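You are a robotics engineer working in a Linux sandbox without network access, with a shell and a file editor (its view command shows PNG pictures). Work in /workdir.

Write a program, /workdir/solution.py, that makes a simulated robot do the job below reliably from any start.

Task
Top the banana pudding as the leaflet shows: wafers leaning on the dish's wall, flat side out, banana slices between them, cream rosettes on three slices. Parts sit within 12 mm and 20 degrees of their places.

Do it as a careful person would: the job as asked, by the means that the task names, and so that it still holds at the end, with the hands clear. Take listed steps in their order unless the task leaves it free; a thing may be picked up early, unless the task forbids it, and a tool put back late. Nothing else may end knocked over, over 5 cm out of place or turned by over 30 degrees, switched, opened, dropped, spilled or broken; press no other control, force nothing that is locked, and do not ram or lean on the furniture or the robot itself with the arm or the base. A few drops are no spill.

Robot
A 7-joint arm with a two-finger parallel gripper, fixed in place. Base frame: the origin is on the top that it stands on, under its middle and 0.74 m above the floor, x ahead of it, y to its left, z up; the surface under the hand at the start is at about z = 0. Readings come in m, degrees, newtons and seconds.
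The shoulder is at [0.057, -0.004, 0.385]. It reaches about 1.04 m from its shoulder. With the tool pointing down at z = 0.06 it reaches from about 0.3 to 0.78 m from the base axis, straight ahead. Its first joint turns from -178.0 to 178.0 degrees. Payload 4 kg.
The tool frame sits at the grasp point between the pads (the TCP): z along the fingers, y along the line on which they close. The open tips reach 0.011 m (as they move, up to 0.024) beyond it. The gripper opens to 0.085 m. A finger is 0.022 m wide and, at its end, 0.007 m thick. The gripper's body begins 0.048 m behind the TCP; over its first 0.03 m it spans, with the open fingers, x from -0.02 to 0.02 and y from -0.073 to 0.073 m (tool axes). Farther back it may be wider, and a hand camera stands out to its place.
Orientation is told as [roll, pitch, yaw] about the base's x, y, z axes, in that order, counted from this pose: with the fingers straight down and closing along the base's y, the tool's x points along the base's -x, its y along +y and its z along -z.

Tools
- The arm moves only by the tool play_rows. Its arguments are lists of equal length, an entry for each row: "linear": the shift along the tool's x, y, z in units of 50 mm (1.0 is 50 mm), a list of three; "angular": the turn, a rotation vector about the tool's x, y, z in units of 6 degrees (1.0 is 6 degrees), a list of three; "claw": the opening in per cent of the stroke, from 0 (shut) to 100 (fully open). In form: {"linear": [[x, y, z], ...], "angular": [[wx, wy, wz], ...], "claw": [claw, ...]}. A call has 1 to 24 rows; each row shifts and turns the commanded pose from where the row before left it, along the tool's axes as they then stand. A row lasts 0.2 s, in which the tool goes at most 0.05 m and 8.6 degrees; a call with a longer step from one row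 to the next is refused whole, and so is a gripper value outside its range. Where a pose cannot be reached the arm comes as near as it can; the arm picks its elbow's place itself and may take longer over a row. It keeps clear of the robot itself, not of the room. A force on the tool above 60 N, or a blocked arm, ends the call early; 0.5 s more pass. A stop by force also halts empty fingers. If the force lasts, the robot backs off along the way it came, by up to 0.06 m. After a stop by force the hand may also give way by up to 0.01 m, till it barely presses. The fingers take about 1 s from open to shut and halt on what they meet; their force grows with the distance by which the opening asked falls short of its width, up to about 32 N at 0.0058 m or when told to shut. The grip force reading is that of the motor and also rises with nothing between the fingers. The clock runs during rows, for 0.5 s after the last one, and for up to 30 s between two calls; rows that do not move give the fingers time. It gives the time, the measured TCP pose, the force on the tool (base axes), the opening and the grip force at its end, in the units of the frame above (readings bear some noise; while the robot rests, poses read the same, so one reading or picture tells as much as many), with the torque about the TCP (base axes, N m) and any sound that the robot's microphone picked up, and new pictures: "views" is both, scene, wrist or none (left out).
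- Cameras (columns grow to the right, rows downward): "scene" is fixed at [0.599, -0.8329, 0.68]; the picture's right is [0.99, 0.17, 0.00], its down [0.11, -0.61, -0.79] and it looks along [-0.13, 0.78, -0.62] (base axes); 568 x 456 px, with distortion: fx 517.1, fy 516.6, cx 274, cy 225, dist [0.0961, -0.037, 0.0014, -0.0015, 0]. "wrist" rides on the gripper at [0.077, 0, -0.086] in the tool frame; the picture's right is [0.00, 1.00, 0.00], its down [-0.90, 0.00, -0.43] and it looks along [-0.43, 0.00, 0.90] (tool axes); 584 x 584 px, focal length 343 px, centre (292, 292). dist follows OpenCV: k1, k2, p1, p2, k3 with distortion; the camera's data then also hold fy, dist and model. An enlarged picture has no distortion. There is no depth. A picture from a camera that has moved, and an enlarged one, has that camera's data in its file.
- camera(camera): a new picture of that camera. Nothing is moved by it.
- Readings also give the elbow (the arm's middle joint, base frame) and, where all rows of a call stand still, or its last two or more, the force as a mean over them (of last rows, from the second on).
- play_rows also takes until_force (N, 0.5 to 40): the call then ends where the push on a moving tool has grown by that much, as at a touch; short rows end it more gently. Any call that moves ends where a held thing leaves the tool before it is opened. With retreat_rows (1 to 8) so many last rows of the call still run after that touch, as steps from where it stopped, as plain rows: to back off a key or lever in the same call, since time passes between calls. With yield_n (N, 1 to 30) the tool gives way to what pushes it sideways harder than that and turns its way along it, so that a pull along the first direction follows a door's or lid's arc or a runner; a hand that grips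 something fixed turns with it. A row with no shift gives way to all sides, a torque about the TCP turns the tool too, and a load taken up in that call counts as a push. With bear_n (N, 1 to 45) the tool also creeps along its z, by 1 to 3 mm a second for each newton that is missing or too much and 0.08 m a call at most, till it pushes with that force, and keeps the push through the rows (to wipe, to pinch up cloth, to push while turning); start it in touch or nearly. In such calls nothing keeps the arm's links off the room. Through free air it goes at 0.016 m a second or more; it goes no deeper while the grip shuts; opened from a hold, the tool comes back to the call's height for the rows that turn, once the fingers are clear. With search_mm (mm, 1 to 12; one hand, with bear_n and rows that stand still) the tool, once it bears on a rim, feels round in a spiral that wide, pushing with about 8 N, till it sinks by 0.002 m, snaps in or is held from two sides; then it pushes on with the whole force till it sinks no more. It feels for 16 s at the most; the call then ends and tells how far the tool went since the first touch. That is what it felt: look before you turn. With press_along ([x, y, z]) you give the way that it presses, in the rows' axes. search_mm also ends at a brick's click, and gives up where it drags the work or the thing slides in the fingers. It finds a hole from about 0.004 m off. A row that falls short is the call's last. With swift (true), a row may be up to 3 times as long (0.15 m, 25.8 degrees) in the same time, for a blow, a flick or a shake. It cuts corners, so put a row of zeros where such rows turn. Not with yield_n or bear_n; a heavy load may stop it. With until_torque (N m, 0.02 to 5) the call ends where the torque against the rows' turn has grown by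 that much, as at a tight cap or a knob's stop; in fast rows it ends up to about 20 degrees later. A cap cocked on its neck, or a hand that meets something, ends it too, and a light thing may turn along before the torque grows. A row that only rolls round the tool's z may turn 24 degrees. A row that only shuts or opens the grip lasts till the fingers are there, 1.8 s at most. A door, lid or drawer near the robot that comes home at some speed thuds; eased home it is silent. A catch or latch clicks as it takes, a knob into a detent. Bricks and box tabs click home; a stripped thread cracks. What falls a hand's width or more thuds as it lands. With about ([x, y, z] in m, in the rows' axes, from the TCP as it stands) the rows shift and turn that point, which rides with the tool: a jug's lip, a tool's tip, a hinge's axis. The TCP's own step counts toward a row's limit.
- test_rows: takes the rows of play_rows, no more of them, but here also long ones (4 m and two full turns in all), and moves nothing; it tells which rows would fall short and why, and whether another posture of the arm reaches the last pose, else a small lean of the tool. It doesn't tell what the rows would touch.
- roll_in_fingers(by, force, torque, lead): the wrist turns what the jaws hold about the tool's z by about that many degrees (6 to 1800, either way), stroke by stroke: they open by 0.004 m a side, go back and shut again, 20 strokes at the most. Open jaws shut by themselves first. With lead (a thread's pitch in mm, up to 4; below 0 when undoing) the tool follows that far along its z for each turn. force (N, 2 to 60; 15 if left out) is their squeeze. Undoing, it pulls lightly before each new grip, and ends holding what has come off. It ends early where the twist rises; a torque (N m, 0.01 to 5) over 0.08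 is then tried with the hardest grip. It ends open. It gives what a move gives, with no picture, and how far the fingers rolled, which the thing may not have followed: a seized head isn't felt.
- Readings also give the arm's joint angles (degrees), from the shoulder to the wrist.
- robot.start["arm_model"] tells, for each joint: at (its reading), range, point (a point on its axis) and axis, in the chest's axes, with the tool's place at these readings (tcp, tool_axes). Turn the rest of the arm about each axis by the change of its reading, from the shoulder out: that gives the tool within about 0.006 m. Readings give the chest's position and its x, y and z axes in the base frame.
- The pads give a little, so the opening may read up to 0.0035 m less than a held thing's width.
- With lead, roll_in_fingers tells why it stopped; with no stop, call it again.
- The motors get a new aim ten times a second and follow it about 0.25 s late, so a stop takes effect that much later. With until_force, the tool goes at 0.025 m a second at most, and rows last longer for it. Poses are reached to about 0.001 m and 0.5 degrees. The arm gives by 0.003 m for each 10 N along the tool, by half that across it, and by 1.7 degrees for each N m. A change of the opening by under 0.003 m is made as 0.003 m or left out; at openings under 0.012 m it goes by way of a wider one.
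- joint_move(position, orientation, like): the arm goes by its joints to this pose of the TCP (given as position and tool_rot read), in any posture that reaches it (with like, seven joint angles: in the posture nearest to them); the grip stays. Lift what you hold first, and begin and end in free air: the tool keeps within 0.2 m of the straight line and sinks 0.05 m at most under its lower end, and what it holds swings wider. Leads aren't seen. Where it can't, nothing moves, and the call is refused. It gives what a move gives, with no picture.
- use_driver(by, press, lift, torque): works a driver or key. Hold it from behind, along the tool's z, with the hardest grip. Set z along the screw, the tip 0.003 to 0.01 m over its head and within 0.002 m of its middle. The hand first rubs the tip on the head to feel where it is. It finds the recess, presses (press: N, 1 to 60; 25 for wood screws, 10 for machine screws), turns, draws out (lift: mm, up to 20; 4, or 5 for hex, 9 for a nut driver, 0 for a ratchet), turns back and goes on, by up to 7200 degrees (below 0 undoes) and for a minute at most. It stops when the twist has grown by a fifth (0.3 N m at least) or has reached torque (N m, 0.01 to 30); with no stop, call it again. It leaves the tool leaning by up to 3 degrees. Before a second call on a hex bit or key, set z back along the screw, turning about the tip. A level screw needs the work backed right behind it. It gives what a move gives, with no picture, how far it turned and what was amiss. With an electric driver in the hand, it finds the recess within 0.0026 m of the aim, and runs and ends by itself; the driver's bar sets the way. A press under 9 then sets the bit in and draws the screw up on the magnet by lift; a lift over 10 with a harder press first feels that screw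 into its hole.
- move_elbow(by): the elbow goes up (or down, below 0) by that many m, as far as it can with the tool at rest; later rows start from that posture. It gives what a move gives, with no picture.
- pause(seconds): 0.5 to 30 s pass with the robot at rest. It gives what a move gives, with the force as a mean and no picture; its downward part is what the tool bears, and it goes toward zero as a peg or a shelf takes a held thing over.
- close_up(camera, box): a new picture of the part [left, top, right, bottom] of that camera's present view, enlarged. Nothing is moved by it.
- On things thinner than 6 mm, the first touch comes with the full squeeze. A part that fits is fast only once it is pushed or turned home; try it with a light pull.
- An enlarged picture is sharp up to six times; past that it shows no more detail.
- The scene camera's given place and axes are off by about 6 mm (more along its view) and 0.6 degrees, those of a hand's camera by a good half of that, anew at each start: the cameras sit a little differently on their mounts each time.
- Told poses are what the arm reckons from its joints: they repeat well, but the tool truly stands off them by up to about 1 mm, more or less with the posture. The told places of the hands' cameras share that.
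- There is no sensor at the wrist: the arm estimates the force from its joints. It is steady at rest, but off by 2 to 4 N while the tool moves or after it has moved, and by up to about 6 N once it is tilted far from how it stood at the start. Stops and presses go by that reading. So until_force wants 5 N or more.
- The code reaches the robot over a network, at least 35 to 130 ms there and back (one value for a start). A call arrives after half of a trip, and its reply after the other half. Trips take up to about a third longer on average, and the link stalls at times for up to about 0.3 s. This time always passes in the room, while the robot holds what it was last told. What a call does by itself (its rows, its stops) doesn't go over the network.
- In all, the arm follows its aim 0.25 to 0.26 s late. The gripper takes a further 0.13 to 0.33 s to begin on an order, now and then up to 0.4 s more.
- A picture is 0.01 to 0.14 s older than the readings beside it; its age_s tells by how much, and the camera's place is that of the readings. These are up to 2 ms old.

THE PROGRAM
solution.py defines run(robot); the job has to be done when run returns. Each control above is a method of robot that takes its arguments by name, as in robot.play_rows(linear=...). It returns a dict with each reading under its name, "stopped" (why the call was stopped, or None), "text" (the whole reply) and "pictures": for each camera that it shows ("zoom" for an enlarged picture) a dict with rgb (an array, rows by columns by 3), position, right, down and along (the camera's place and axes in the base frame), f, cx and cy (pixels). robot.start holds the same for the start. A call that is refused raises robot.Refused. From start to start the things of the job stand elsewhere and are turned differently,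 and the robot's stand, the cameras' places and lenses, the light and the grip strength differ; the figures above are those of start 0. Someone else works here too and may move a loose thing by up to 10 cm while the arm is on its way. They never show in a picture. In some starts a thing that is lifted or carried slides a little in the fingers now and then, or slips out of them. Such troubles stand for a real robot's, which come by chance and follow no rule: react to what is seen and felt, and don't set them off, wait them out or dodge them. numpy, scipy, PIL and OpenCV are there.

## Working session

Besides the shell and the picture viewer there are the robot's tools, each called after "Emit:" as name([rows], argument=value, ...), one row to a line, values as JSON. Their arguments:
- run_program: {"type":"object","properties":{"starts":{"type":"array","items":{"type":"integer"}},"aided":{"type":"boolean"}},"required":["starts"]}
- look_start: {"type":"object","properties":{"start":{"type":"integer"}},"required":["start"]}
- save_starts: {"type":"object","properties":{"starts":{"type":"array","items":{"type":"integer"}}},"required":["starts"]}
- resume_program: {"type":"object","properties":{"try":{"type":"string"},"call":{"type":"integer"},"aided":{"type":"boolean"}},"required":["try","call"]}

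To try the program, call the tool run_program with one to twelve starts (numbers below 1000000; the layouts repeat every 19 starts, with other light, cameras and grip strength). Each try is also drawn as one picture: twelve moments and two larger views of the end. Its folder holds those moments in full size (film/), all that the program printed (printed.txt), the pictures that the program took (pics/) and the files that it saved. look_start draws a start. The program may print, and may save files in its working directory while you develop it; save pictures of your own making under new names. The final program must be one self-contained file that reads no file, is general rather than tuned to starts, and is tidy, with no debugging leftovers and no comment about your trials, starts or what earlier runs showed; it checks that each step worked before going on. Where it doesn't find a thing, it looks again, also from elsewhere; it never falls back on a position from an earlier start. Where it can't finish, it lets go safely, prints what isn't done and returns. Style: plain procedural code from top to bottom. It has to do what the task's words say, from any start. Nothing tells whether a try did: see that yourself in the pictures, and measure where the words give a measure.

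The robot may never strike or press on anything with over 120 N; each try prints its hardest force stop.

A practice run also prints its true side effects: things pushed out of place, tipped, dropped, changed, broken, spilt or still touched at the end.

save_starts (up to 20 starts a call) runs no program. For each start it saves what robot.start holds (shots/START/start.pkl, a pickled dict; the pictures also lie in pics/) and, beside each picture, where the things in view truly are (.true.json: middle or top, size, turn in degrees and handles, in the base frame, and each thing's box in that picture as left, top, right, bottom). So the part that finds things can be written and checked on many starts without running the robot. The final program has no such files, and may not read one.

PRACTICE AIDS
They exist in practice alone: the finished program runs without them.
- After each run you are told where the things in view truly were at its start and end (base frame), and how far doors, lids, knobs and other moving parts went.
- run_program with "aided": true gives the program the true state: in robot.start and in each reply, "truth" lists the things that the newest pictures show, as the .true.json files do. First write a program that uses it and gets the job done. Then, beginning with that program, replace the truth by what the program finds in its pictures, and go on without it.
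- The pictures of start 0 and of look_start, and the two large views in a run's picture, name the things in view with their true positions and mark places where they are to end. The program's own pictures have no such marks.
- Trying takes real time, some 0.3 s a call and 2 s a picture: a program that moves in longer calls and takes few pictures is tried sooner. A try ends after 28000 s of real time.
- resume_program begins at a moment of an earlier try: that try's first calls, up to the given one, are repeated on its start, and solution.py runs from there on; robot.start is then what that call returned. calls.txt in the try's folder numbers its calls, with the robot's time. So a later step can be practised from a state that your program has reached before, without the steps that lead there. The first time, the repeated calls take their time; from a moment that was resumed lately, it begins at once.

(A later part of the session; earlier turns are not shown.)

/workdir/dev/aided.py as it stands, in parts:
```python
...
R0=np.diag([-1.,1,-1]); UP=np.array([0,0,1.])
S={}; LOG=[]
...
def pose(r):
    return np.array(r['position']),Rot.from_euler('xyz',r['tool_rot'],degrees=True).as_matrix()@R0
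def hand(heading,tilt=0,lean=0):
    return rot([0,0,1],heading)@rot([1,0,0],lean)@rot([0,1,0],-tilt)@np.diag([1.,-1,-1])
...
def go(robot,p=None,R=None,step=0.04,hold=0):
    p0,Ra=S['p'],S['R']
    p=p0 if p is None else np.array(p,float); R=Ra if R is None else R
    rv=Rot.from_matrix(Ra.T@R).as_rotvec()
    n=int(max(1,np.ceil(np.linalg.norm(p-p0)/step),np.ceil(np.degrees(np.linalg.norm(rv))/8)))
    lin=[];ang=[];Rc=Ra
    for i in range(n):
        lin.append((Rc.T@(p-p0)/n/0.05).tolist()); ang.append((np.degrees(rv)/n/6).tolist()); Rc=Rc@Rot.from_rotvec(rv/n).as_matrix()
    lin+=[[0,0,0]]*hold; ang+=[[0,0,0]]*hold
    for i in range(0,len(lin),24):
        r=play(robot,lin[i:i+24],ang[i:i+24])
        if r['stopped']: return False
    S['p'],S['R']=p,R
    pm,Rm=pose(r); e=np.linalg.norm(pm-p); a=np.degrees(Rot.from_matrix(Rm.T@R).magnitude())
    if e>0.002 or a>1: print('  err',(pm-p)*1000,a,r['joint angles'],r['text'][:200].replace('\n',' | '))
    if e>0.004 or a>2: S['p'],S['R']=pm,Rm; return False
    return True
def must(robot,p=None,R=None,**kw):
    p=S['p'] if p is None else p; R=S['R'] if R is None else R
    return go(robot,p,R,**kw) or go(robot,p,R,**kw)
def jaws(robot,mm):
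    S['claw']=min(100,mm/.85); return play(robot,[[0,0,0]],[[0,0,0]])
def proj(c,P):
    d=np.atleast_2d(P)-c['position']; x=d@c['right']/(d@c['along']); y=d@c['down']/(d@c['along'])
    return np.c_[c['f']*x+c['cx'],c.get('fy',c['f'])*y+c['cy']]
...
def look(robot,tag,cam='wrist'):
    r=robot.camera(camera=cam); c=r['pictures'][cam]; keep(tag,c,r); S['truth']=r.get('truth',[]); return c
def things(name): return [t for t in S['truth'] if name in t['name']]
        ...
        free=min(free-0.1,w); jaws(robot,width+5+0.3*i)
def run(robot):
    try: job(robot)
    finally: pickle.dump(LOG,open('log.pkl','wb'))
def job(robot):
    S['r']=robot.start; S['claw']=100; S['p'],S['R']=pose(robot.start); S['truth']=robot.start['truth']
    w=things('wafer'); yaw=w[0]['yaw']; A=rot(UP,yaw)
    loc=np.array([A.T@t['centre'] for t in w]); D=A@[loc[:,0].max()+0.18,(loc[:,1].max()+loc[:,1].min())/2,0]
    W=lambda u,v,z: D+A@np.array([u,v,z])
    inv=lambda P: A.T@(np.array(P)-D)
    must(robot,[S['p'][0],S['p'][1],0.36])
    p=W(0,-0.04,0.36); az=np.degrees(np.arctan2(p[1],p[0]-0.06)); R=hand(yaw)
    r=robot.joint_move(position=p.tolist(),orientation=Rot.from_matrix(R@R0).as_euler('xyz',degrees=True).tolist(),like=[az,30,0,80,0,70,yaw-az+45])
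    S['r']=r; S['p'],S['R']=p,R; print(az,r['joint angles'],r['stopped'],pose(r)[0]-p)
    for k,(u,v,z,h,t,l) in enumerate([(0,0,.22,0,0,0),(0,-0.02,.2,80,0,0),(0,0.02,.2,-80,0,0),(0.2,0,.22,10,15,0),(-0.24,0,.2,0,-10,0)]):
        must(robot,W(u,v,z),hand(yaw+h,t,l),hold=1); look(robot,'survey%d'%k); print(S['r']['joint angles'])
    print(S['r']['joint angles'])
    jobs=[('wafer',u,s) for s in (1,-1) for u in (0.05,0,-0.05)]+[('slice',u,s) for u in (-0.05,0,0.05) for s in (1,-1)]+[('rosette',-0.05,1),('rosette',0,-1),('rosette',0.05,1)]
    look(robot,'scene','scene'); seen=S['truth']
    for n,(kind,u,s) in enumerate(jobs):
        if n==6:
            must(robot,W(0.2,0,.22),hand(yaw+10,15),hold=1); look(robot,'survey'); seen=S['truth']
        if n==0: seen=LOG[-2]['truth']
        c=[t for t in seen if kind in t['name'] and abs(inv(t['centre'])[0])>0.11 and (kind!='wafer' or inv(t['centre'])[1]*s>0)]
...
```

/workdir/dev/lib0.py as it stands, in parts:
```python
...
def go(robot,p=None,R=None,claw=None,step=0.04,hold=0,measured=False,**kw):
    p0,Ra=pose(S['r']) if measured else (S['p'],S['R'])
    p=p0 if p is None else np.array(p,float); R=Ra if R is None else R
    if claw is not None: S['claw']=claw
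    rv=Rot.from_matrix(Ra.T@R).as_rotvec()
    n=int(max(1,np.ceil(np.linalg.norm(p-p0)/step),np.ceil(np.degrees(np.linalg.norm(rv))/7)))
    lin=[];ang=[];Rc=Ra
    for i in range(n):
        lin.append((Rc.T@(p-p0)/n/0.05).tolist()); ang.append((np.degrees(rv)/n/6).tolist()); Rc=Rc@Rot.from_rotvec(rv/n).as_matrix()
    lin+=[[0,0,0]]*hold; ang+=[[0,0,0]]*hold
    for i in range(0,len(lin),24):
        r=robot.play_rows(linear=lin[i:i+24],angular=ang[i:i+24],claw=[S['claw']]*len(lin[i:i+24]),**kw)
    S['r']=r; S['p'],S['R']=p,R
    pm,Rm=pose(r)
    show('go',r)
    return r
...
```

```bash
cd /workdir; for s in 1 2 7 9; do echo == $s; grep -v '  err' runs/012_start$s/printed.txt | cut -c1-260; done
```

```text
== 1
-12.988425877177967 [9.5, 24.3, 33.5, 87.7, -13.6, 72.2, -19.2] None [-0.0003 -0.0002 -0.0003]
[9.1, 36.5, 28.2, 96.0, -20.4, 52.9, -18.2]
[-6.9, 35.1, 6.3, 99.1, -5.0, 46.1, 50.7]
[21.6, 44.6, 48.2, 95.4, -38.4, 57.6, -85.5]
[-4.1, 47.7, 25.7, 74.2, -19.9, 47.9, -3.9]
[27.3, 25.3, 23.6, 122.8, -25.8, 43.4, -30.0]
[27.3, 25.3, 23.6, 122.8, -25.8, 43.4, -30.0]
0 wafer t=23.1 [0.442 0.088 0.034] tilt 0
  grip 8.8 -> 9.5/0.1
  grip 8.6 -> 9.5/0.1
  grip 8.5 -> 9.2/0.5
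  grip 8.3 -> 9.2/1.0
  in hand [-1.   0.5 30.3] expected [ 0.  0. 31.] 94 0.0092 0.9 []
  placed (array([51., 65., 65.]), 62)
1 wafer t=45.1 [0.389 0.141 0.034] tilt 0
  grip 8.8 -> 8.8/2.4
  in hand [-0.5  0.5 31.4] expected [ 0.  0. 31.] 93 0.0088 2.1 []
  placed (array([ 0., 65., 65.]), 62)
2 wafer t=61.3 [0.336 0.194 0.034] tilt 0
  grip 8.8 -> 9.5/0.1
  grip 8.6 -> 9.2/0.1
  grip 8.3 -> 9.2/0.9
  grip 8.2 -> 8.8/2.1
  in hand [-0.9  0.5 31.2] expected [ 0.  0. 31.] 93 0.0088 2.0 []
  placed (array([-49.,  65.,  65.]), 62)
3 wafer t=85.3 [0.371 0.018 0.034] tilt 0
  grip 8.8 -> 9.5/0.1
  grip 8.6 -> 9.2/0.0
  grip 8.3 -> 9.2/1.0
  in hand [-24.5 -66.1  84.2] expected [ 0.  0. 31.] 62 0.0088 0.1 []
  LOST [(array([-49.,  65.,  65.]), 62), (array([ 0., 65., 65.]), 62), (array([51., 65., 65.]), 62), (array([-331.,  -50.,   34.]), 90), (array([-256.,  -50.,   34.]), 90), (array([-181.,  -50.,   34.]), 90)]
  LOST [(array([-49.,  65.,  65.]), 62), (array([ 0., 65., 65.]), 62), (array([51., 65., 65.]), 62), (array([-331.,  -50.,   34.]), 90), (array([-256.,  -50.,   34.]), 90), (array([-181.,  -50.,   34.]), 90)]
4 wafer t=100.0 [0.318 0.071 0.034] tilt -6
  grip 8.8 -> 9.5/0.1
  grip 8.6 -> 9.2/0.1
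  grip 8.3 -> 8.8/2.0
  in hand [ 0.7 -0.2 31.8] expected [ 0.1 -0.  31. ] 90 0.0088 1.7 []
  placed (array([  1., -65.,  65.]), 62)
5 wafer t=121.8 [0.265 0.124 0.034] tilt -19
  grip 8.8 -> 9.5/0.1
  grip 8.6 -> 8.8/2.8
  in hand [ 2.1 -0.1 32.1] expected [ 0.2 -0.  31. ] 92 0.0088 2.3 []
  placed (array([-51., -65.,  65.]), 62)
6 slice t=143.5 [ 0.649 -0.211  0.022] tilt 0
  grip 29.2 -> 29.6/0.5
  in hand [155.8  41.1 127.7] expected [ 0.   0.  19.5] 0 0.0296 0.0 []
  LOST [(array([ 179., -100.,   22.]), 0), (array([ 250., -100.,   22.]), 0), (array([ 319., -100.,   22.]), 0), (array([135., -14.,  22.]), 0), (array([250., -25.,  22.]), 0), (array([320.,  -9.,  22.]), 0)]
  LOST [(array([ 179., -100.,   22.]), 0), (array([ 250., -100.,   22.]), 0), (array([ 319., -100.,   22.]), 0), (array([135., -14.,  22.]), 0), (array([250., -25.,  22.]), 0), (array([320.,  -9.,  22.]), 0)]
7 slice t=153.3 [ 0.59  -0.272  0.022] tilt 0
  grip 29.2 -> 29.9/0.5
  in hand [ 3.1  0.6 20.8] expected [ 0.   0.  19.5] 0 0.0299 0.2 []
  placed (array([-52., -23.,  52.]), 0)
8 slice t=168.8 [ 0.693 -0.269  0.022] tilt 0
  grip 29.2 -> 29.2/0.6
  in hand [ 2.   0.6 21. ] expected [ 0.   0.  19.5] 0 0.0292 0.4 []
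  placed (array([-2., 22., 52.]), 0)
9 slice t=184.8 [ 0.64  -0.322  0.022] tilt 0
  grip 29.2 -> 29.2/0.8
  in hand [ 1.5  0.  20.5] expected [ 0.   0.  19.5] 0 0.0292 0.5 []
  placed (array([ -0., -24.,  52.]), 0)
10 slice t=200.6 [ 0.689 -0.371  0.022] tilt 5
  grip 29.2 -> 29.6/0.7
  in hand [ 1.9  0.8 21.5] expected [-0.5  0.  20.4] 0 0.0292 0.6 []
  placed (array([48., 22., 52.]), 0)
11 slice t=217.6 [ 0.754 -0.307  0.022] tilt 10
  grip 29.2 -> 29.6/0.9
  in hand [ 0.5  0.7 21.4] expected [-1.2 -0.  21.2] 0 0.0296 0.5 []
  placed (array([ 49., -22.,  52.]), 0)
12 rosette t=234.3 [ 0.692 -0.146  0.028] tilt 0
  grip 0.0241 5.6
  in hand [ 2.6  0.2 12. ] expected [ 0.   0.  13.5] 0 0.0241 5.6 []
  placed (array([-51.,  22.,  58.]), 0)
13 rosette t=249.7 [ 0.745 -0.19   0.028] tilt 2
  grip 0.0245 6.8
  in hand [ 2.   0.8 13. ] expected [ 0.  -0.  13.9] 0 0.0245 6.2 []
  placed (array([ -2., -22.,  69.]), 0)
14 rosette t=265.6 [ 0.825 -0.257  0.028] tilt 19
  grip 0.0248 7.3
  in hand [ 0.8  0.5 15.4] expected [-0.6 -0.  16.5] 0 0.0248 7.0 []
  placed (array([49., 22., 69.]), 0)
== 2
-12.988425877177967 [9.7, 24.4, 33.9, 87.6, -13.8, 72.5, -18.9] None [-0.0001 -0.0001 -0.0003]
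[9.3, 36.5, 28.6, 96.2, -20.8, 52.7, -17.7]
[-6.6, 35.2, 6.7, 99.1, -5.2, 46.0, 50.6]
[21.8, 44.7, 48.4, 95.4, -38.6, 57.8, -85.2]
[-3.8, 47.6, 26.2, 74.7, -20.7, 47.7, -3.0]
[27.8, 25.5, 24.2, 122.7, -26.2, 43.6, -29.5]
[27.8, 25.5, 24.2, 122.7, -26.2, 43.6, -29.5]
0 wafer t=25.9 [0.442 0.088 0.034] tilt 0
  grip 8.8 -> 9.2/0.6
  grip 8.3 -> 9.2/2.3
  in hand [ 0.2  0.5 31.1] expected [ 0.  0. 31.] 92 0.0088 2.1 []
  placed (array([51., 65., 65.]), 62)
1 wafer t=43.8 [0.389 0.141 0.034] tilt 0
  grip 8.8 -> 9.6/0.0
  grip 8.7 -> 9.6/0.1
  grip 8.6 -> 9.2/0.1
  grip 8.3 -> 8.8/2.0
  in hand [-0.3  0.5 30.9] expected [ 0.  0. 31.] 91 0.0088 2.1 []
  placed (array([ 0., 65., 65.]), 62)
2 wafer t=66.6 [0.336 0.194 0.034] tilt 0
  grip 8.8 -> 9.6/0.1
  grip 8.7 -> 9.6/0.0
  grip 8.6 -> 9.2/0.0
  grip 8.3 -> 8.8/1.4
  in hand [-0.6  0.4 31.7] expected [ 0.  0. 31.] 92 0.0088 1.7 []
  placed (array([-49.,  65.,  65.]), 62)
3 wafer t=91.3 [0.371 0.018 0.034] tilt 0
  grip 8.8 -> 9.6/0.1
  grip 8.7 -> 9.6/0.1
  grip 8.6 -> 9.2/0.3
  grip 8.3 -> 8.8/2.1
  in hand [ 0.7 -0.8 31.1] expected [ 0.  0. 31.] 90 0.0088 1.7 []
  placed (array([ 51., -65.,  65.]), 62)
4 wafer t=115.0 [0.318 0.071 0.034] tilt -6
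  grip 8.8 -> 9.6/0.0
  grip 8.7 -> 9.2/0.2
  grip 8.3 -> 9.2/1.2
  in hand [ 0.3 -1.  31.7] expected [ 0.1 -0.  31. ] 90 0.0092 1.6 []
  placed (array([  2., -64.,  65.]), 62)
5 wafer t=136.5 [0.265 0.124 0.034] tilt -19
  grip 8.8 -> 8.8/2.3
  in hand [ 1.3 -0.3 32. ] expected [ 0.2 -0.  31. ] 90 0.0088 2.5 []
  placed (array([-51., -65.,  65.]), 62)
6 slice t=158.4 [ 0.643 -0.219  0.022] tilt 0
  grip 29.2 -> 28.8/0.3
  grip 27.9 -> 28.4/1.3
  in hand [ 2.6  0.2 20. ] expected [ 0.   0.  19.5] 0 0.0284 0.5 []
  placed (array([-51.,  22.,  52.]), 0)
7 slice t=175.8 [ 0.59  -0.293  0.022] tilt 0
  grip 29.2 -> 29.6/0.4
  in hand [ 2.7  0.3 20.3] expected [ 0.   0.  19.5] 0 0.0296 0.2 []
  placed (array([-51., -22.,  52.]), 0)
8 slice t=192.5 [ 0.693 -0.269  0.022] tilt 0
  grip 29.2 -> 29.6/1.2
  in hand [ 2.5  0.4 20.2] expected [ 0.   0.  19.5] 0 0.0296 0.7 []
  placed (array([-2., 20., 52.]), 0)
9 slice t=210.6 [ 0.64  -0.322  0.022] tilt 0
  grip 29.2 -> 30.0/0.5
  in hand [ 0.9 -0.5 19.4] expected [ 0.   0.  19.5] 0 0.0296 0.3 []
  placed (array([ -0., -24.,  52.]), 0)
10 slice t=226.4 [ 0.689 -0.371  0.022] tilt 5
  grip 29.2 -> 29.6/0.1
  grip 28.7 -> 29.2/0.6
  in hand [ 1.9  0.6 20.5] expected [-0.5  0.  20.4] 0 0.0292 0.5 []
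  placed (array([48., 22., 52.]), 0)
11 slice t=245.0 [ 0.742 -0.318  0.022] tilt 9
  grip 29.2 -> 29.2/1.0
  in hand [ 1.7  0.4 21.5] expected [-1. -0. 21.] 0 0.0292 0.5 []
  placed (array([ 48., -22.,  52.]), 0)
12 rosette t=261.7 [ 0.711 -0.152  0.028] tilt 0
  grip 0.0248 8.7
  in hand [ 1.5 -0.1 13.8] expected [ 0.   0.  13.5] 0 0.0248 8.8 []
  placed (array([-52.,  21.,  69.]), 0)
13 rosette t=279.0 [ 0.763 -0.217  0.028] tilt 6
  grip 0.024 8.6
  in hand [ 2.6  0.3 13.4] expected [-0.   0.  14.6] 0 0.024 8.1 []
  placed (array([ -3., -24.,  69.]), 0)
14 rosette t=295.5 [ 0.81  -0.251  0.028] tilt 16
  grip 0.0248 12.0
  in hand [ 2.  -0.  16.2] expected [-0.4  0.  16.1] 0 0.0248 12.5 []
  placed (array([46., 20., 69.]), 0)
== 7
29.22805194314514 [49.2, 27.2, 31.4, 82.8, -14.0, 74.0, -16.6] None [-0.0002 -0.0001  0.    ]
[50.1, 38.7, 27.5, 91.5, -20.6, 54.9, -15.7]
[34.8, 37.4, 5.7, 94.4, -4.4, 48.3, 52.6]
[62.0, 46.4, 46.8, 90.8, -37.9, 59.5, -84.1]
[37.3, 50.5, 24.6, 67.8, -19.9, 50.9, -2.9]
[67.0, 26.5, 23.3, 120.4, -24.6, 45.1, -26.2]
[67.0, 26.5, 23.3, 120.4, -24.6, 45.1, -26.2]
0 wafer t=24.5 [0.3   0.325 0.034] tilt 0
  grip 8.8 -> 9.1/1.5
  in hand [-0.3  0.2 30.3] expected [ 0.  0. 31.] 90 0.0091 1.7 []
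  placed (array([50., 64., 64.]), 60)
1 wafer t=40.6 [0.225 0.325 0.034] tilt 0
  grip 8.8 -> 8.7/1.7
  in hand [ 0.3 -0.5 31.6] expected [ 0.  0. 31.] 91 0.0087 3.2 []
  placed (array([ 0., 64., 65.]), 62)
2 wafer t=56.9 [0.15  0.325 0.034] tilt 0
  grip 8.8 -> 9.5/0.1
  grip 8.6 -> 9.1/0.0
  grip 8.2 -> 8.7/1.0
  in hand [ 0.6 -0.1 31.4] expected [ 0.  0. 31.] 92 0.0087 0.7 []
  placed (array([-50.,  64.,  65.]), 62)
3 wafer t=77.4 [0.3   0.225 0.034] tilt 0
  grip 8.8 -> 8.7/3.3
  in hand [ 0.7 -0.9 31.9] expected [ 0.  0. 31.] 92 0.0087 2.4 []
  placed (array([ 49., -65.,  65.]), 63)
4 wafer t=93.3 [0.225 0.225 0.034] tilt -2
  grip 8.8 -> 9.1/0.1
  grip 8.2 -> 9.1/0.7
  grip 8.1 -> 8.7/2.6
  in hand [ 0.6 -0.7 31.6] expected [ 0.  0. 31.] 93 0.0087 2.5 []
  placed (array([  1., -65.,  65.]), 62)
5 wafer t=114.2 [0.15  0.225 0.034] tilt -15
  grip 8.8 -> 9.5/0.0
  grip 8.6 -> 9.1/0.3
  grip 8.2 -> 9.1/1.9
  in hand [ 1.4 -0.9 31.6] expected [ 0.1  0.  31. ] 92 0.0091 2.2 []
  placed (array([-52., -65.,  65.]), 62)
6 slice t=137.5 [0.66  0.175 0.022] tilt 0
  grip 29.2 -> 29.3/0.1
  grip 28.4 -> 28.5/0.7
  in hand [ 1.1 -0.2 20.8] expected [ 0.   0.  19.5] 0 0.0285 0.6 []
  placed (array([-51.,  22.,  52.]), 0)
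7 slice t=155.0 [0.66  0.25  0.022] tilt 0
  grip 29.2 -> 29.6/0.3
  grip 28.7 -> 28.9/1.0
  in hand [ 1.4 -0.4 20.6] expected [ 0.   0.  19.5] 0 0.0289 0.4 []
  placed (array([-51., -23.,  52.]), 0)
8 slice t=172.4 [0.73  0.175 0.022] tilt 0
  grip 29.2 -> 30.0/1.2
  in hand [ 0.8 -0.3 20.1] expected [ 0.   0.  19.5] 0 0.03 0.2 []
  placed (array([-1., 22., 52.]), 0)
9 slice t=188.3 [0.73  0.25  0.022] tilt 3
  grip 29.2 -> 29.3/0.8
  in hand [ 0.1  0.1 20. ] expected [-0.3  0.  20.1] 0 0.0293 0.2 []
  placed (array([ -1., -22.,  52.]), 0)
10 slice t=204.4 [0.8   0.175 0.022] tilt 10
  grip 29.2 -> 29.3/0.4
  in hand [ 0.   0.1 22. ] expected [-1.2 -0.  21.2] 0 0.0293 0.2 []
  placed (array([48., 22., 52.]), 0)
11 slice t=221.3 [0.8   0.25  0.022] tilt 14
  grip 29.2 -> 29.3/0.1
  grip 28.4 -> 28.5/0.3
  grip 27.6 -> 27.7/1.4
  in hand [-1.  -0.6 21.7] expected [-1.8  0.  21.7] 0 0.0277 0.8 []
  placed (array([ 50., -23.,  52.]), 0)
12 rosette t=242.0 [0.66  0.345 0.028] tilt 0
  grip 0.0247 8.0
  in hand [ 0.6  0.2 12.2] expected [ 0.   0.  13.5] 0 0.0243 7.0 []
  placed (array([-50.,  22.,  69.]), 0)
13 rosette t=257.3 [0.717 0.344 0.028] tilt 7
  grip 0.0247 8.3
  in hand [ 0.  -0.5 14.1] expected [-0.  -0.  14.8] 0 0.0247 8.4 []
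  placed (array([  0., -23.,  69.]), 0)
14 rosette t=273.1 [0.814 0.348 0.028] tilt 23
  grip 0.0239 6.4
  in hand [ 0.3 -0.8 16.4] expected [-0.8 -0.  16.9] 0 0.0239 6.1 []
  placed (array([50., 22., 69.]), 0)
== 9
41.68905848538856 [55.7, 18.9, 19.6, 93.2, -6.8, 68.9, -34.7] None [ 0.0001  0.0002 -0.0003]
[57.0, 32.6, 17.5, 100.7, -12.6, 48.6, -33.7]
[39.6, 33.0, -5.7, 104.0, 4.5, 43.3, 32.5]
[71.9, 39.6, 39.1, 99.7, -30.9, 51.8, -99.8]
[44.3, 42.4, 16.1, 83.0, -7.1, 42.1, -19.0]
[73.9, 24.9, 8.6, 121.4, -20.1, 40.1, -49.8]
[73.9, 24.9, 8.6, 121.4, -20.1, 40.1, -49.8]
0 wafer t=28.0 [0.2   0.375 0.034] tilt 0
  grip 8.8 -> 9.3/0.7
  grip 8.4 -> 9.3/3.2
  in hand [ 0.5  0.2 31. ] expected [ 0.  0. 31.] 91 0.0093 2.6 []
  placed (array([50., 65., 65.]), 62)
1 wafer t=47.8 [0.125 0.375 0.034] tilt 0
  grip 8.8 -> 9.6/0.1
  grip 8.7 -> 9.3/0.0
  grip 8.4 -> 9.3/1.6
  in hand [ 0.1 -0.1 31.5] expected [ 0.  0. 31.] 92 0.0093 1.0 []
  placed (array([-1., 65., 65.]), 62)
2 wafer t=69.8 [0.05  0.375 0.034] tilt 0
  grip 8.8 -> 8.7/2.9
  in hand [ 0.1  0.5 31.8] expected [ 0.  0. 31.] 91 0.0087 2.6 []
  placed (array([-51.,  65.,  65.]), 62)
3 wafer t=89.1 [0.2   0.275 0.034] tilt 0
  grip 8.8 -> 9.6/0.0
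  grip 8.7 -> 9.3/0.0
  grip 8.4 -> 9.3/1.8
  in hand [ 1.5 -1.  31.5] expected [ 0.  0. 31.] 89 0.0093 1.9 []
  placed (array([ 49., -65.,  65.]), 62)
4 wafer t=110.9 [0.125 0.275 0.034] tilt -2
  grip 8.8 -> 8.7/3.4
  in hand [ 0.3 -0.8 30.8] expected [ 0.  0. 31.] 90 0.0087 3.6 []
  placed (array([  0., -65.,  65.]), 62)
5 wafer t=128.7 [0.05  0.275 0.034] tilt 11
  grip 8.8 -> 9.6/0.0
  grip 8.7 -> 9.3/0.0
  grip 8.4 -> 8.7/0.9
  grip 7.8 -> 8.7/3.4
  in hand [ 0.2 -0.5 31.5] expected [-0.1  0.  31. ] 92 0.0087 3.3 []
  placed (array([-50., -65.,  65.]), 62)
6 slice t=157.7 [0.548 0.302 0.022] tilt 0
  grip 29.2 -> 29.5/0.1
  grip 28.6 -> 28.8/0.9
  in hand [ 0.9 -0.4 19. ] expected [ 0.   0.  19.5] 0 0.0288 0.9 []
  placed (array([-51.,  22.,  52.]), 0)
7 slice t=175.5 [0.56  0.225 0.022] tilt 0
  grip 29.2 -> 29.1/0.4
  in hand [ 0.8 -0.6 19.6] expected [ 0.   0.  19.5] 0 0.0291 1.1 []
  placed (array([-51., -23.,  52.]), 0)
8 slice t=191.8 [0.63  0.225 0.022] tilt 0
  grip 29.2 -> 29.1/0.6
  in hand [ 0.9 -0.1 19.1] expected [ 0.   0.  19.5] 0 0.0291 0.1 []
  placed (array([ 0., 21., 52.]), 0)
9 slice t=210.2 [0.63  0.3   0.022] tilt 0
  grip 29.2 -> 29.5/1.2
  in hand [ 0.4 -0.2 18.4] expected [ 0.   0.  19.5] 0 0.0295 0.4 []
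  placed (array([ -1., -23.,  52.]), 0)
10 slice t=227.0 [0.7   0.225 0.022] tilt 0
  grip 29.2 -> 29.5/0.8
  in hand [ 0.3 -0.2 18.2] expected [ 0.   0.  19.5] 0 0.0295 0.1 []
  placed (array([49., 22., 52.]), 0)
11 slice t=245.0 [0.7   0.3   0.022] tilt 1
  grip 29.2 -> 29.5/0.8
  in hand [ 0.  -0.7 18. ] expected [-0.1 -0.  19.7] 0 0.0295 0.1 []
  placed (array([ 49., -23.,  52.]), 0)
12 rosette t=262.8 [0.546 0.396 0.028] tilt 0
  grip 0.0239 10.6
  in hand [ 0.5 -0.6 11.4] expected [ 0.   0.  13.5] 0 0.0239 10.9 []
  placed (array([-51.,  22.,  69.]), 0)
13 rosette t=279.4 [0.63  0.395 0.028] tilt 0
  grip 0.0248 12.0
  in hand [ 0.5 -0.4 12.2] expected [ 0.   0.  13.5] 0 0.0248 11.5 []
  placed (array([ -1., -23.,  69.]), 0)
14 rosette t=297.0 [0.7   0.395 0.028] tilt 9
  grip 0.0248 17.0
  in hand [ 0.4  0.2 13.9] expected [-0.1  0.  15.1] 0 0.0248 17.3 []
  placed (array([49., 22., 69.]), 0)
```

View /workdir/runs/012_start9/film.png

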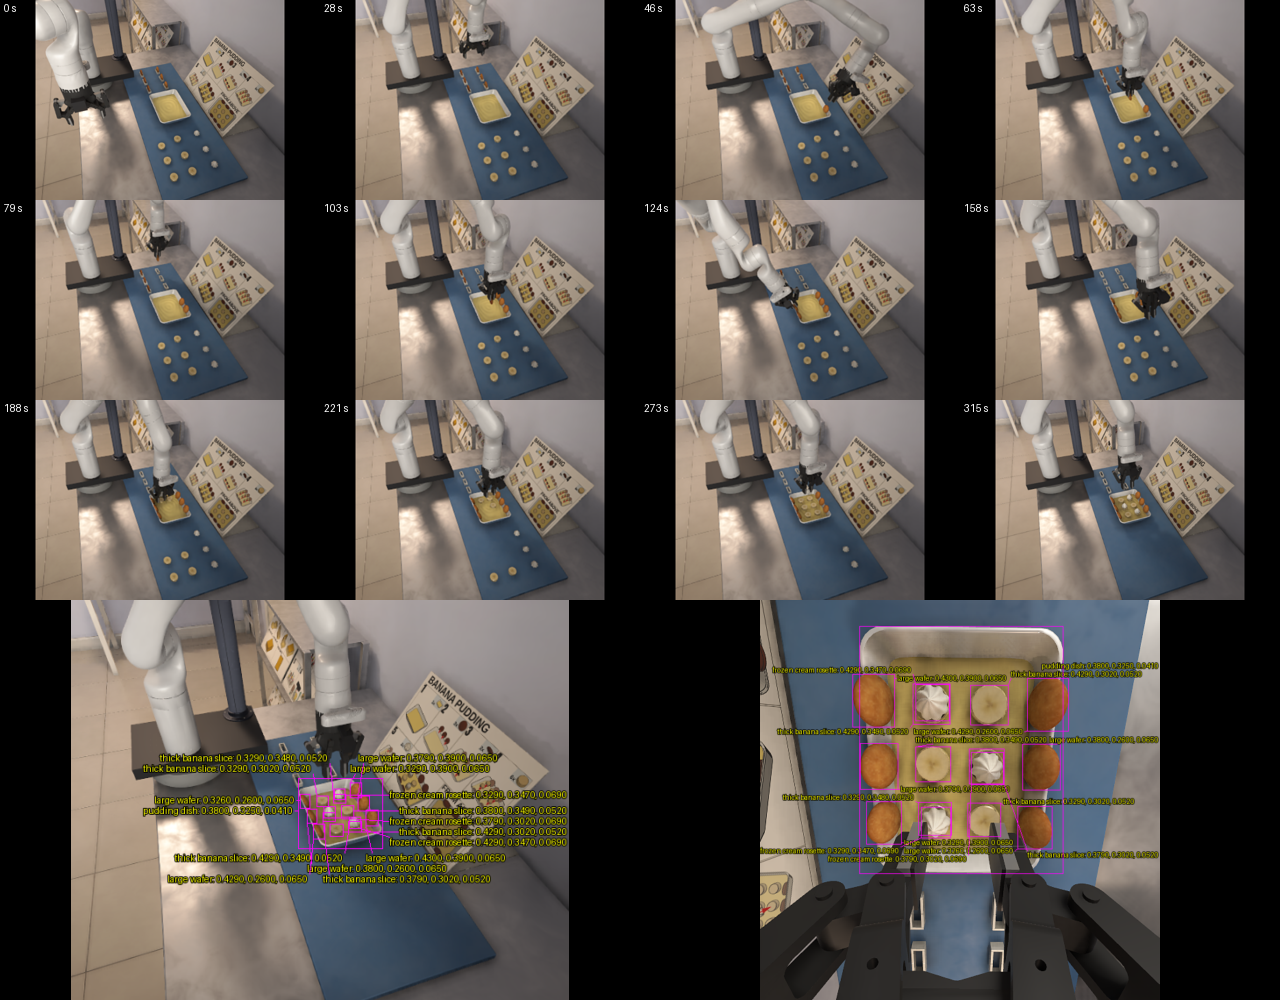

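```bash
cd /workdir; cat > dev/logs.py <<'E'
import pickle,cv2,numpy as np,glob
def load(run):
    L=pickle.load(open(f'/workdir/runs/{run}/log.pkl','rb'))
    for e in L:
        e['cam']['rgb']=cv2.imdecode(e['png'],1)[:,:,::-1].copy()
        for k in ('position','right','down','along'): e['cam'][k]=np.array(e['cam'][k])
    return L
def mont(ims,out,cols=4,size=480,tags=None):
    g=[]
    for i,im in enumerate(ims):
        if im.ndim==2: im=cv2.cvtColor(np.clip(im,0,255).astype(np.uint8),cv2.COLOR_GRAY2RGB)
        h,w=im.shape[:2]; k=size/max(h,w); im=cv2.resize(im,(int(w*k),int(h*k)),interpolation=cv2.INTER_AREA if k<1 else cv2.INTER_CUBIC)
        c=np.zeros((size,size,3),np.uint8); c[:im.shape[0],:im.shape[1]]=im[:,:,::-1]
        if tags: cv2.putText(c,str(tags[i]),(4,14),0,0.45,(0,255,255),1)
        g.append(c)
    while len(g)%cols: g.append(g[0]*0)
    cv2.imwrite(out,np.vstack([np.hstack(g[i:i+cols]) for i in range(0,len(g),cols)]))
E
python3 - <<'E'
import sys; sys.path.insert(0,'dev')
from logs import *
L=load('012_start2')
for e in L:
    if e['tag'].startswith('check'):
        print(e['tag'],[(t['centre'],t['yaw'],t['tilt']) for t in e['truth'] if 'wafer' in t['name'] and abs(t['centre'][0]-0.453)<0.01 and t['centre'][2]>0.05])
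L=load('012_start1')
sel=[e for e in L if e['tag'].split()[0] in('hover','lift','carry','check') and e['tag'].split()[1] in('1','6','8','13')]
mont([e['cam']['rgb'] for e in sel],'tmp/a.png',4,480,[e['tag'] for e in sel])
E
ls -la runs/012_start1 | head -20
```

```text
check 0 wafer []
check 1 wafer []
check 2 wafer []
check 3 wafer []
check 4 wafer []
check 5 wafer [([0.452, -0.084, 0.065], -54.0, 62)]
check 6 slice [([0.452, -0.084, 0.065], -54.0, 62)]
check 7 slice [([0.452, -0.084, 0.065], -54.0, 62)]
check 8 slice [([0.452, -0.084, 0.065], -54.0, 62)]
check 9 slice [([0.452, -0.084, 0.065], -54.0, 62)]
check 10 slice [([0.452, -0.084, 0.065], -54.0, 62)]
check 11 slice [([0.452, -0.084, 0.065], -54.0, 62)]
check 12 rosette [([0.452, -0.084, 0.065], -54.0, 62)]
check 13 rosette [([0.452, -0.084, 0.065], -54.0, 62)]
check 14 rosette [([0.452, -0.084, 0.065], -54.0, 62)]
total 34952
drwxr-xr-x  4 agent agent     4096 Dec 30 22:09 .
drwxr-xr-x 27 agent agent     4096 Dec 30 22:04 ..
-rw-r--r--  1 agent agent     5192 Jan  1  1970 calls.txt
drwxr-xr-x  2 agent agent     4096 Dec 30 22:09 film
-rw-r--r--  1 agent agent  1280413 Jan  1  1970 film.png
-rw-r--r--  1 agent agent 34463964 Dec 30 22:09 log.pkl
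drwxr-xr-x  2 agent agent     4096 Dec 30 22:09 pics
-rw-r--r--  1 agent agent     8028 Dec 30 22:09 printed.txt
-rw-r--r--  1 agent agent     7839 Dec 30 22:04 solution.py
```

View /workdir/tmp/a.png

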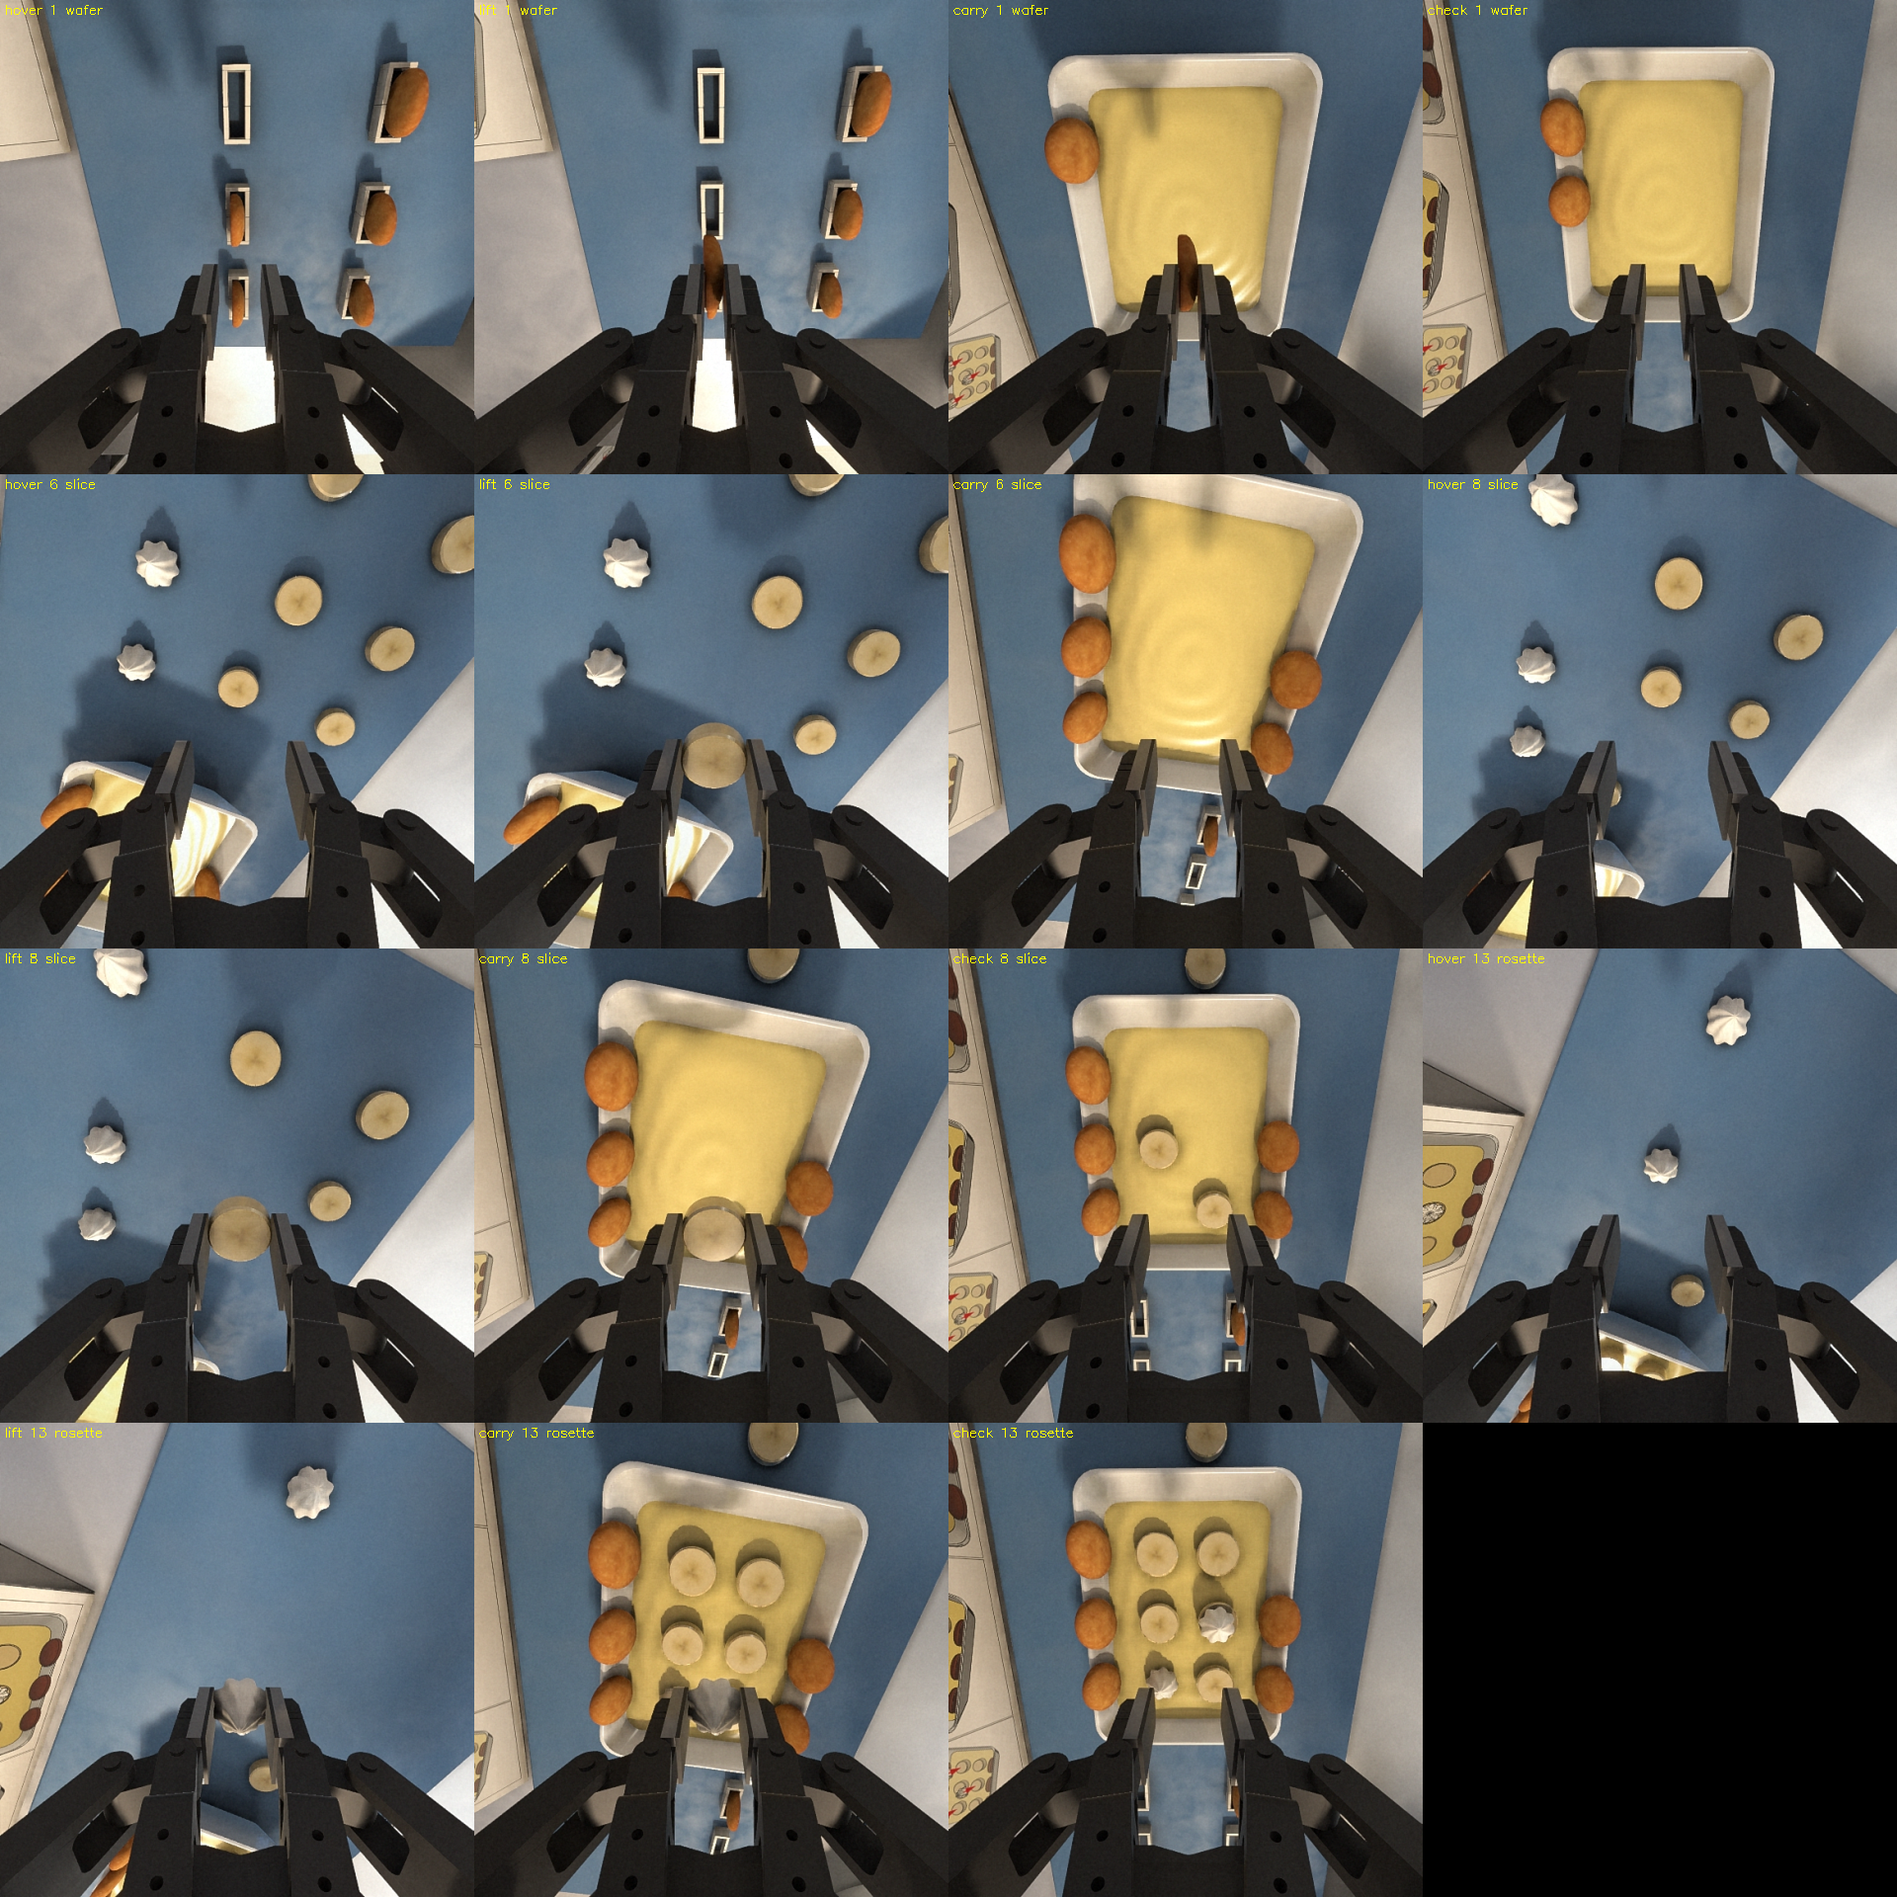

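```bash
cd /workdir; python3 - <<'E'
s=open('dev/aided.py').read()
head=s[:s.index('def run(robot):')]
head=head.replace("    p0,Ra=S['p'],S['R']\n    p=p0 if p is None else np.array(p,float); R=Ra if R is None else R\n","    p0,Ra=pose(S['r'])\n    p=S['p'] if p is None else np.array(p,float); R=S['R'] if R is None else R\n")
open('dev/head.py','w').write(head)
body='''
def run(robot):
    S['r']=robot.start; S['claw']=100; S['p'],S['R']=pose(robot.start); S['truth']=robot.start['truth']
    sl=sorted(things('slice'),key=lambda t:np.linalg.norm(t['centre'][:2]))[:4]
    must(robot,[S['p'][0],S['p'][1],0.36])
    p=np.array([0.5,-0.1,0.36]); R=hand(-20)
    r=robot.joint_move(position=p.tolist(),orientation=Rot.from_matrix(R@R0).as_euler('xyz',degrees=True).tolist(),like=[-13,30,0,80,0,70,0]); S['r']=r; S['p'],S['R']=p,R
    for t in sl:
        P=np.array(t['centre']); S['claw']=42.5/.85
        must(robot,[P[0],P[1],0.10],hand(-20),hold=1)
        c=look(robot,'x'); u,v=proj(c,P)[0]; robot.close_up(camera='wrist',box=[int(u-50),int(v-50),int(u+50),int(v+50)])
        for h in (-80,-57,-35,-12,10,33,55,78):
            R=hand(h); G=np.array([P[0],P[1],0.0175])-0.024*R[:,2]
            must(robot,G,R,hold=1)
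            out='rel %4.0f'%((h+90-t['yaw'])%180)
            for ask in (29.3,29.0,28.7):
                r=jaws(robot,ask); F=[r['grasp_force']]+[jaws(robot,ask)['grasp_force'] for i in range(4)]
                out+=' | %.1f->%.1f,%.1f %s'%(ask,r['gripper_width']*1000,S['r']['gripper_width']*1000,' '.join('%.1f'%f for f in F))
                jaws(robot,42.5)
            print(out)
        must(robot,G+[0,0,0.06]); look(robot,'x'); print([ (x['size'],x['centre'],x['yaw']) for x in things('slice') if np.linalg.norm(x['centre']-P)<0.01])
'''
open('dev/e8.py','w').write(head+body); open('solution.py','w').write(head+body)
E
```

```text
(no output)
```

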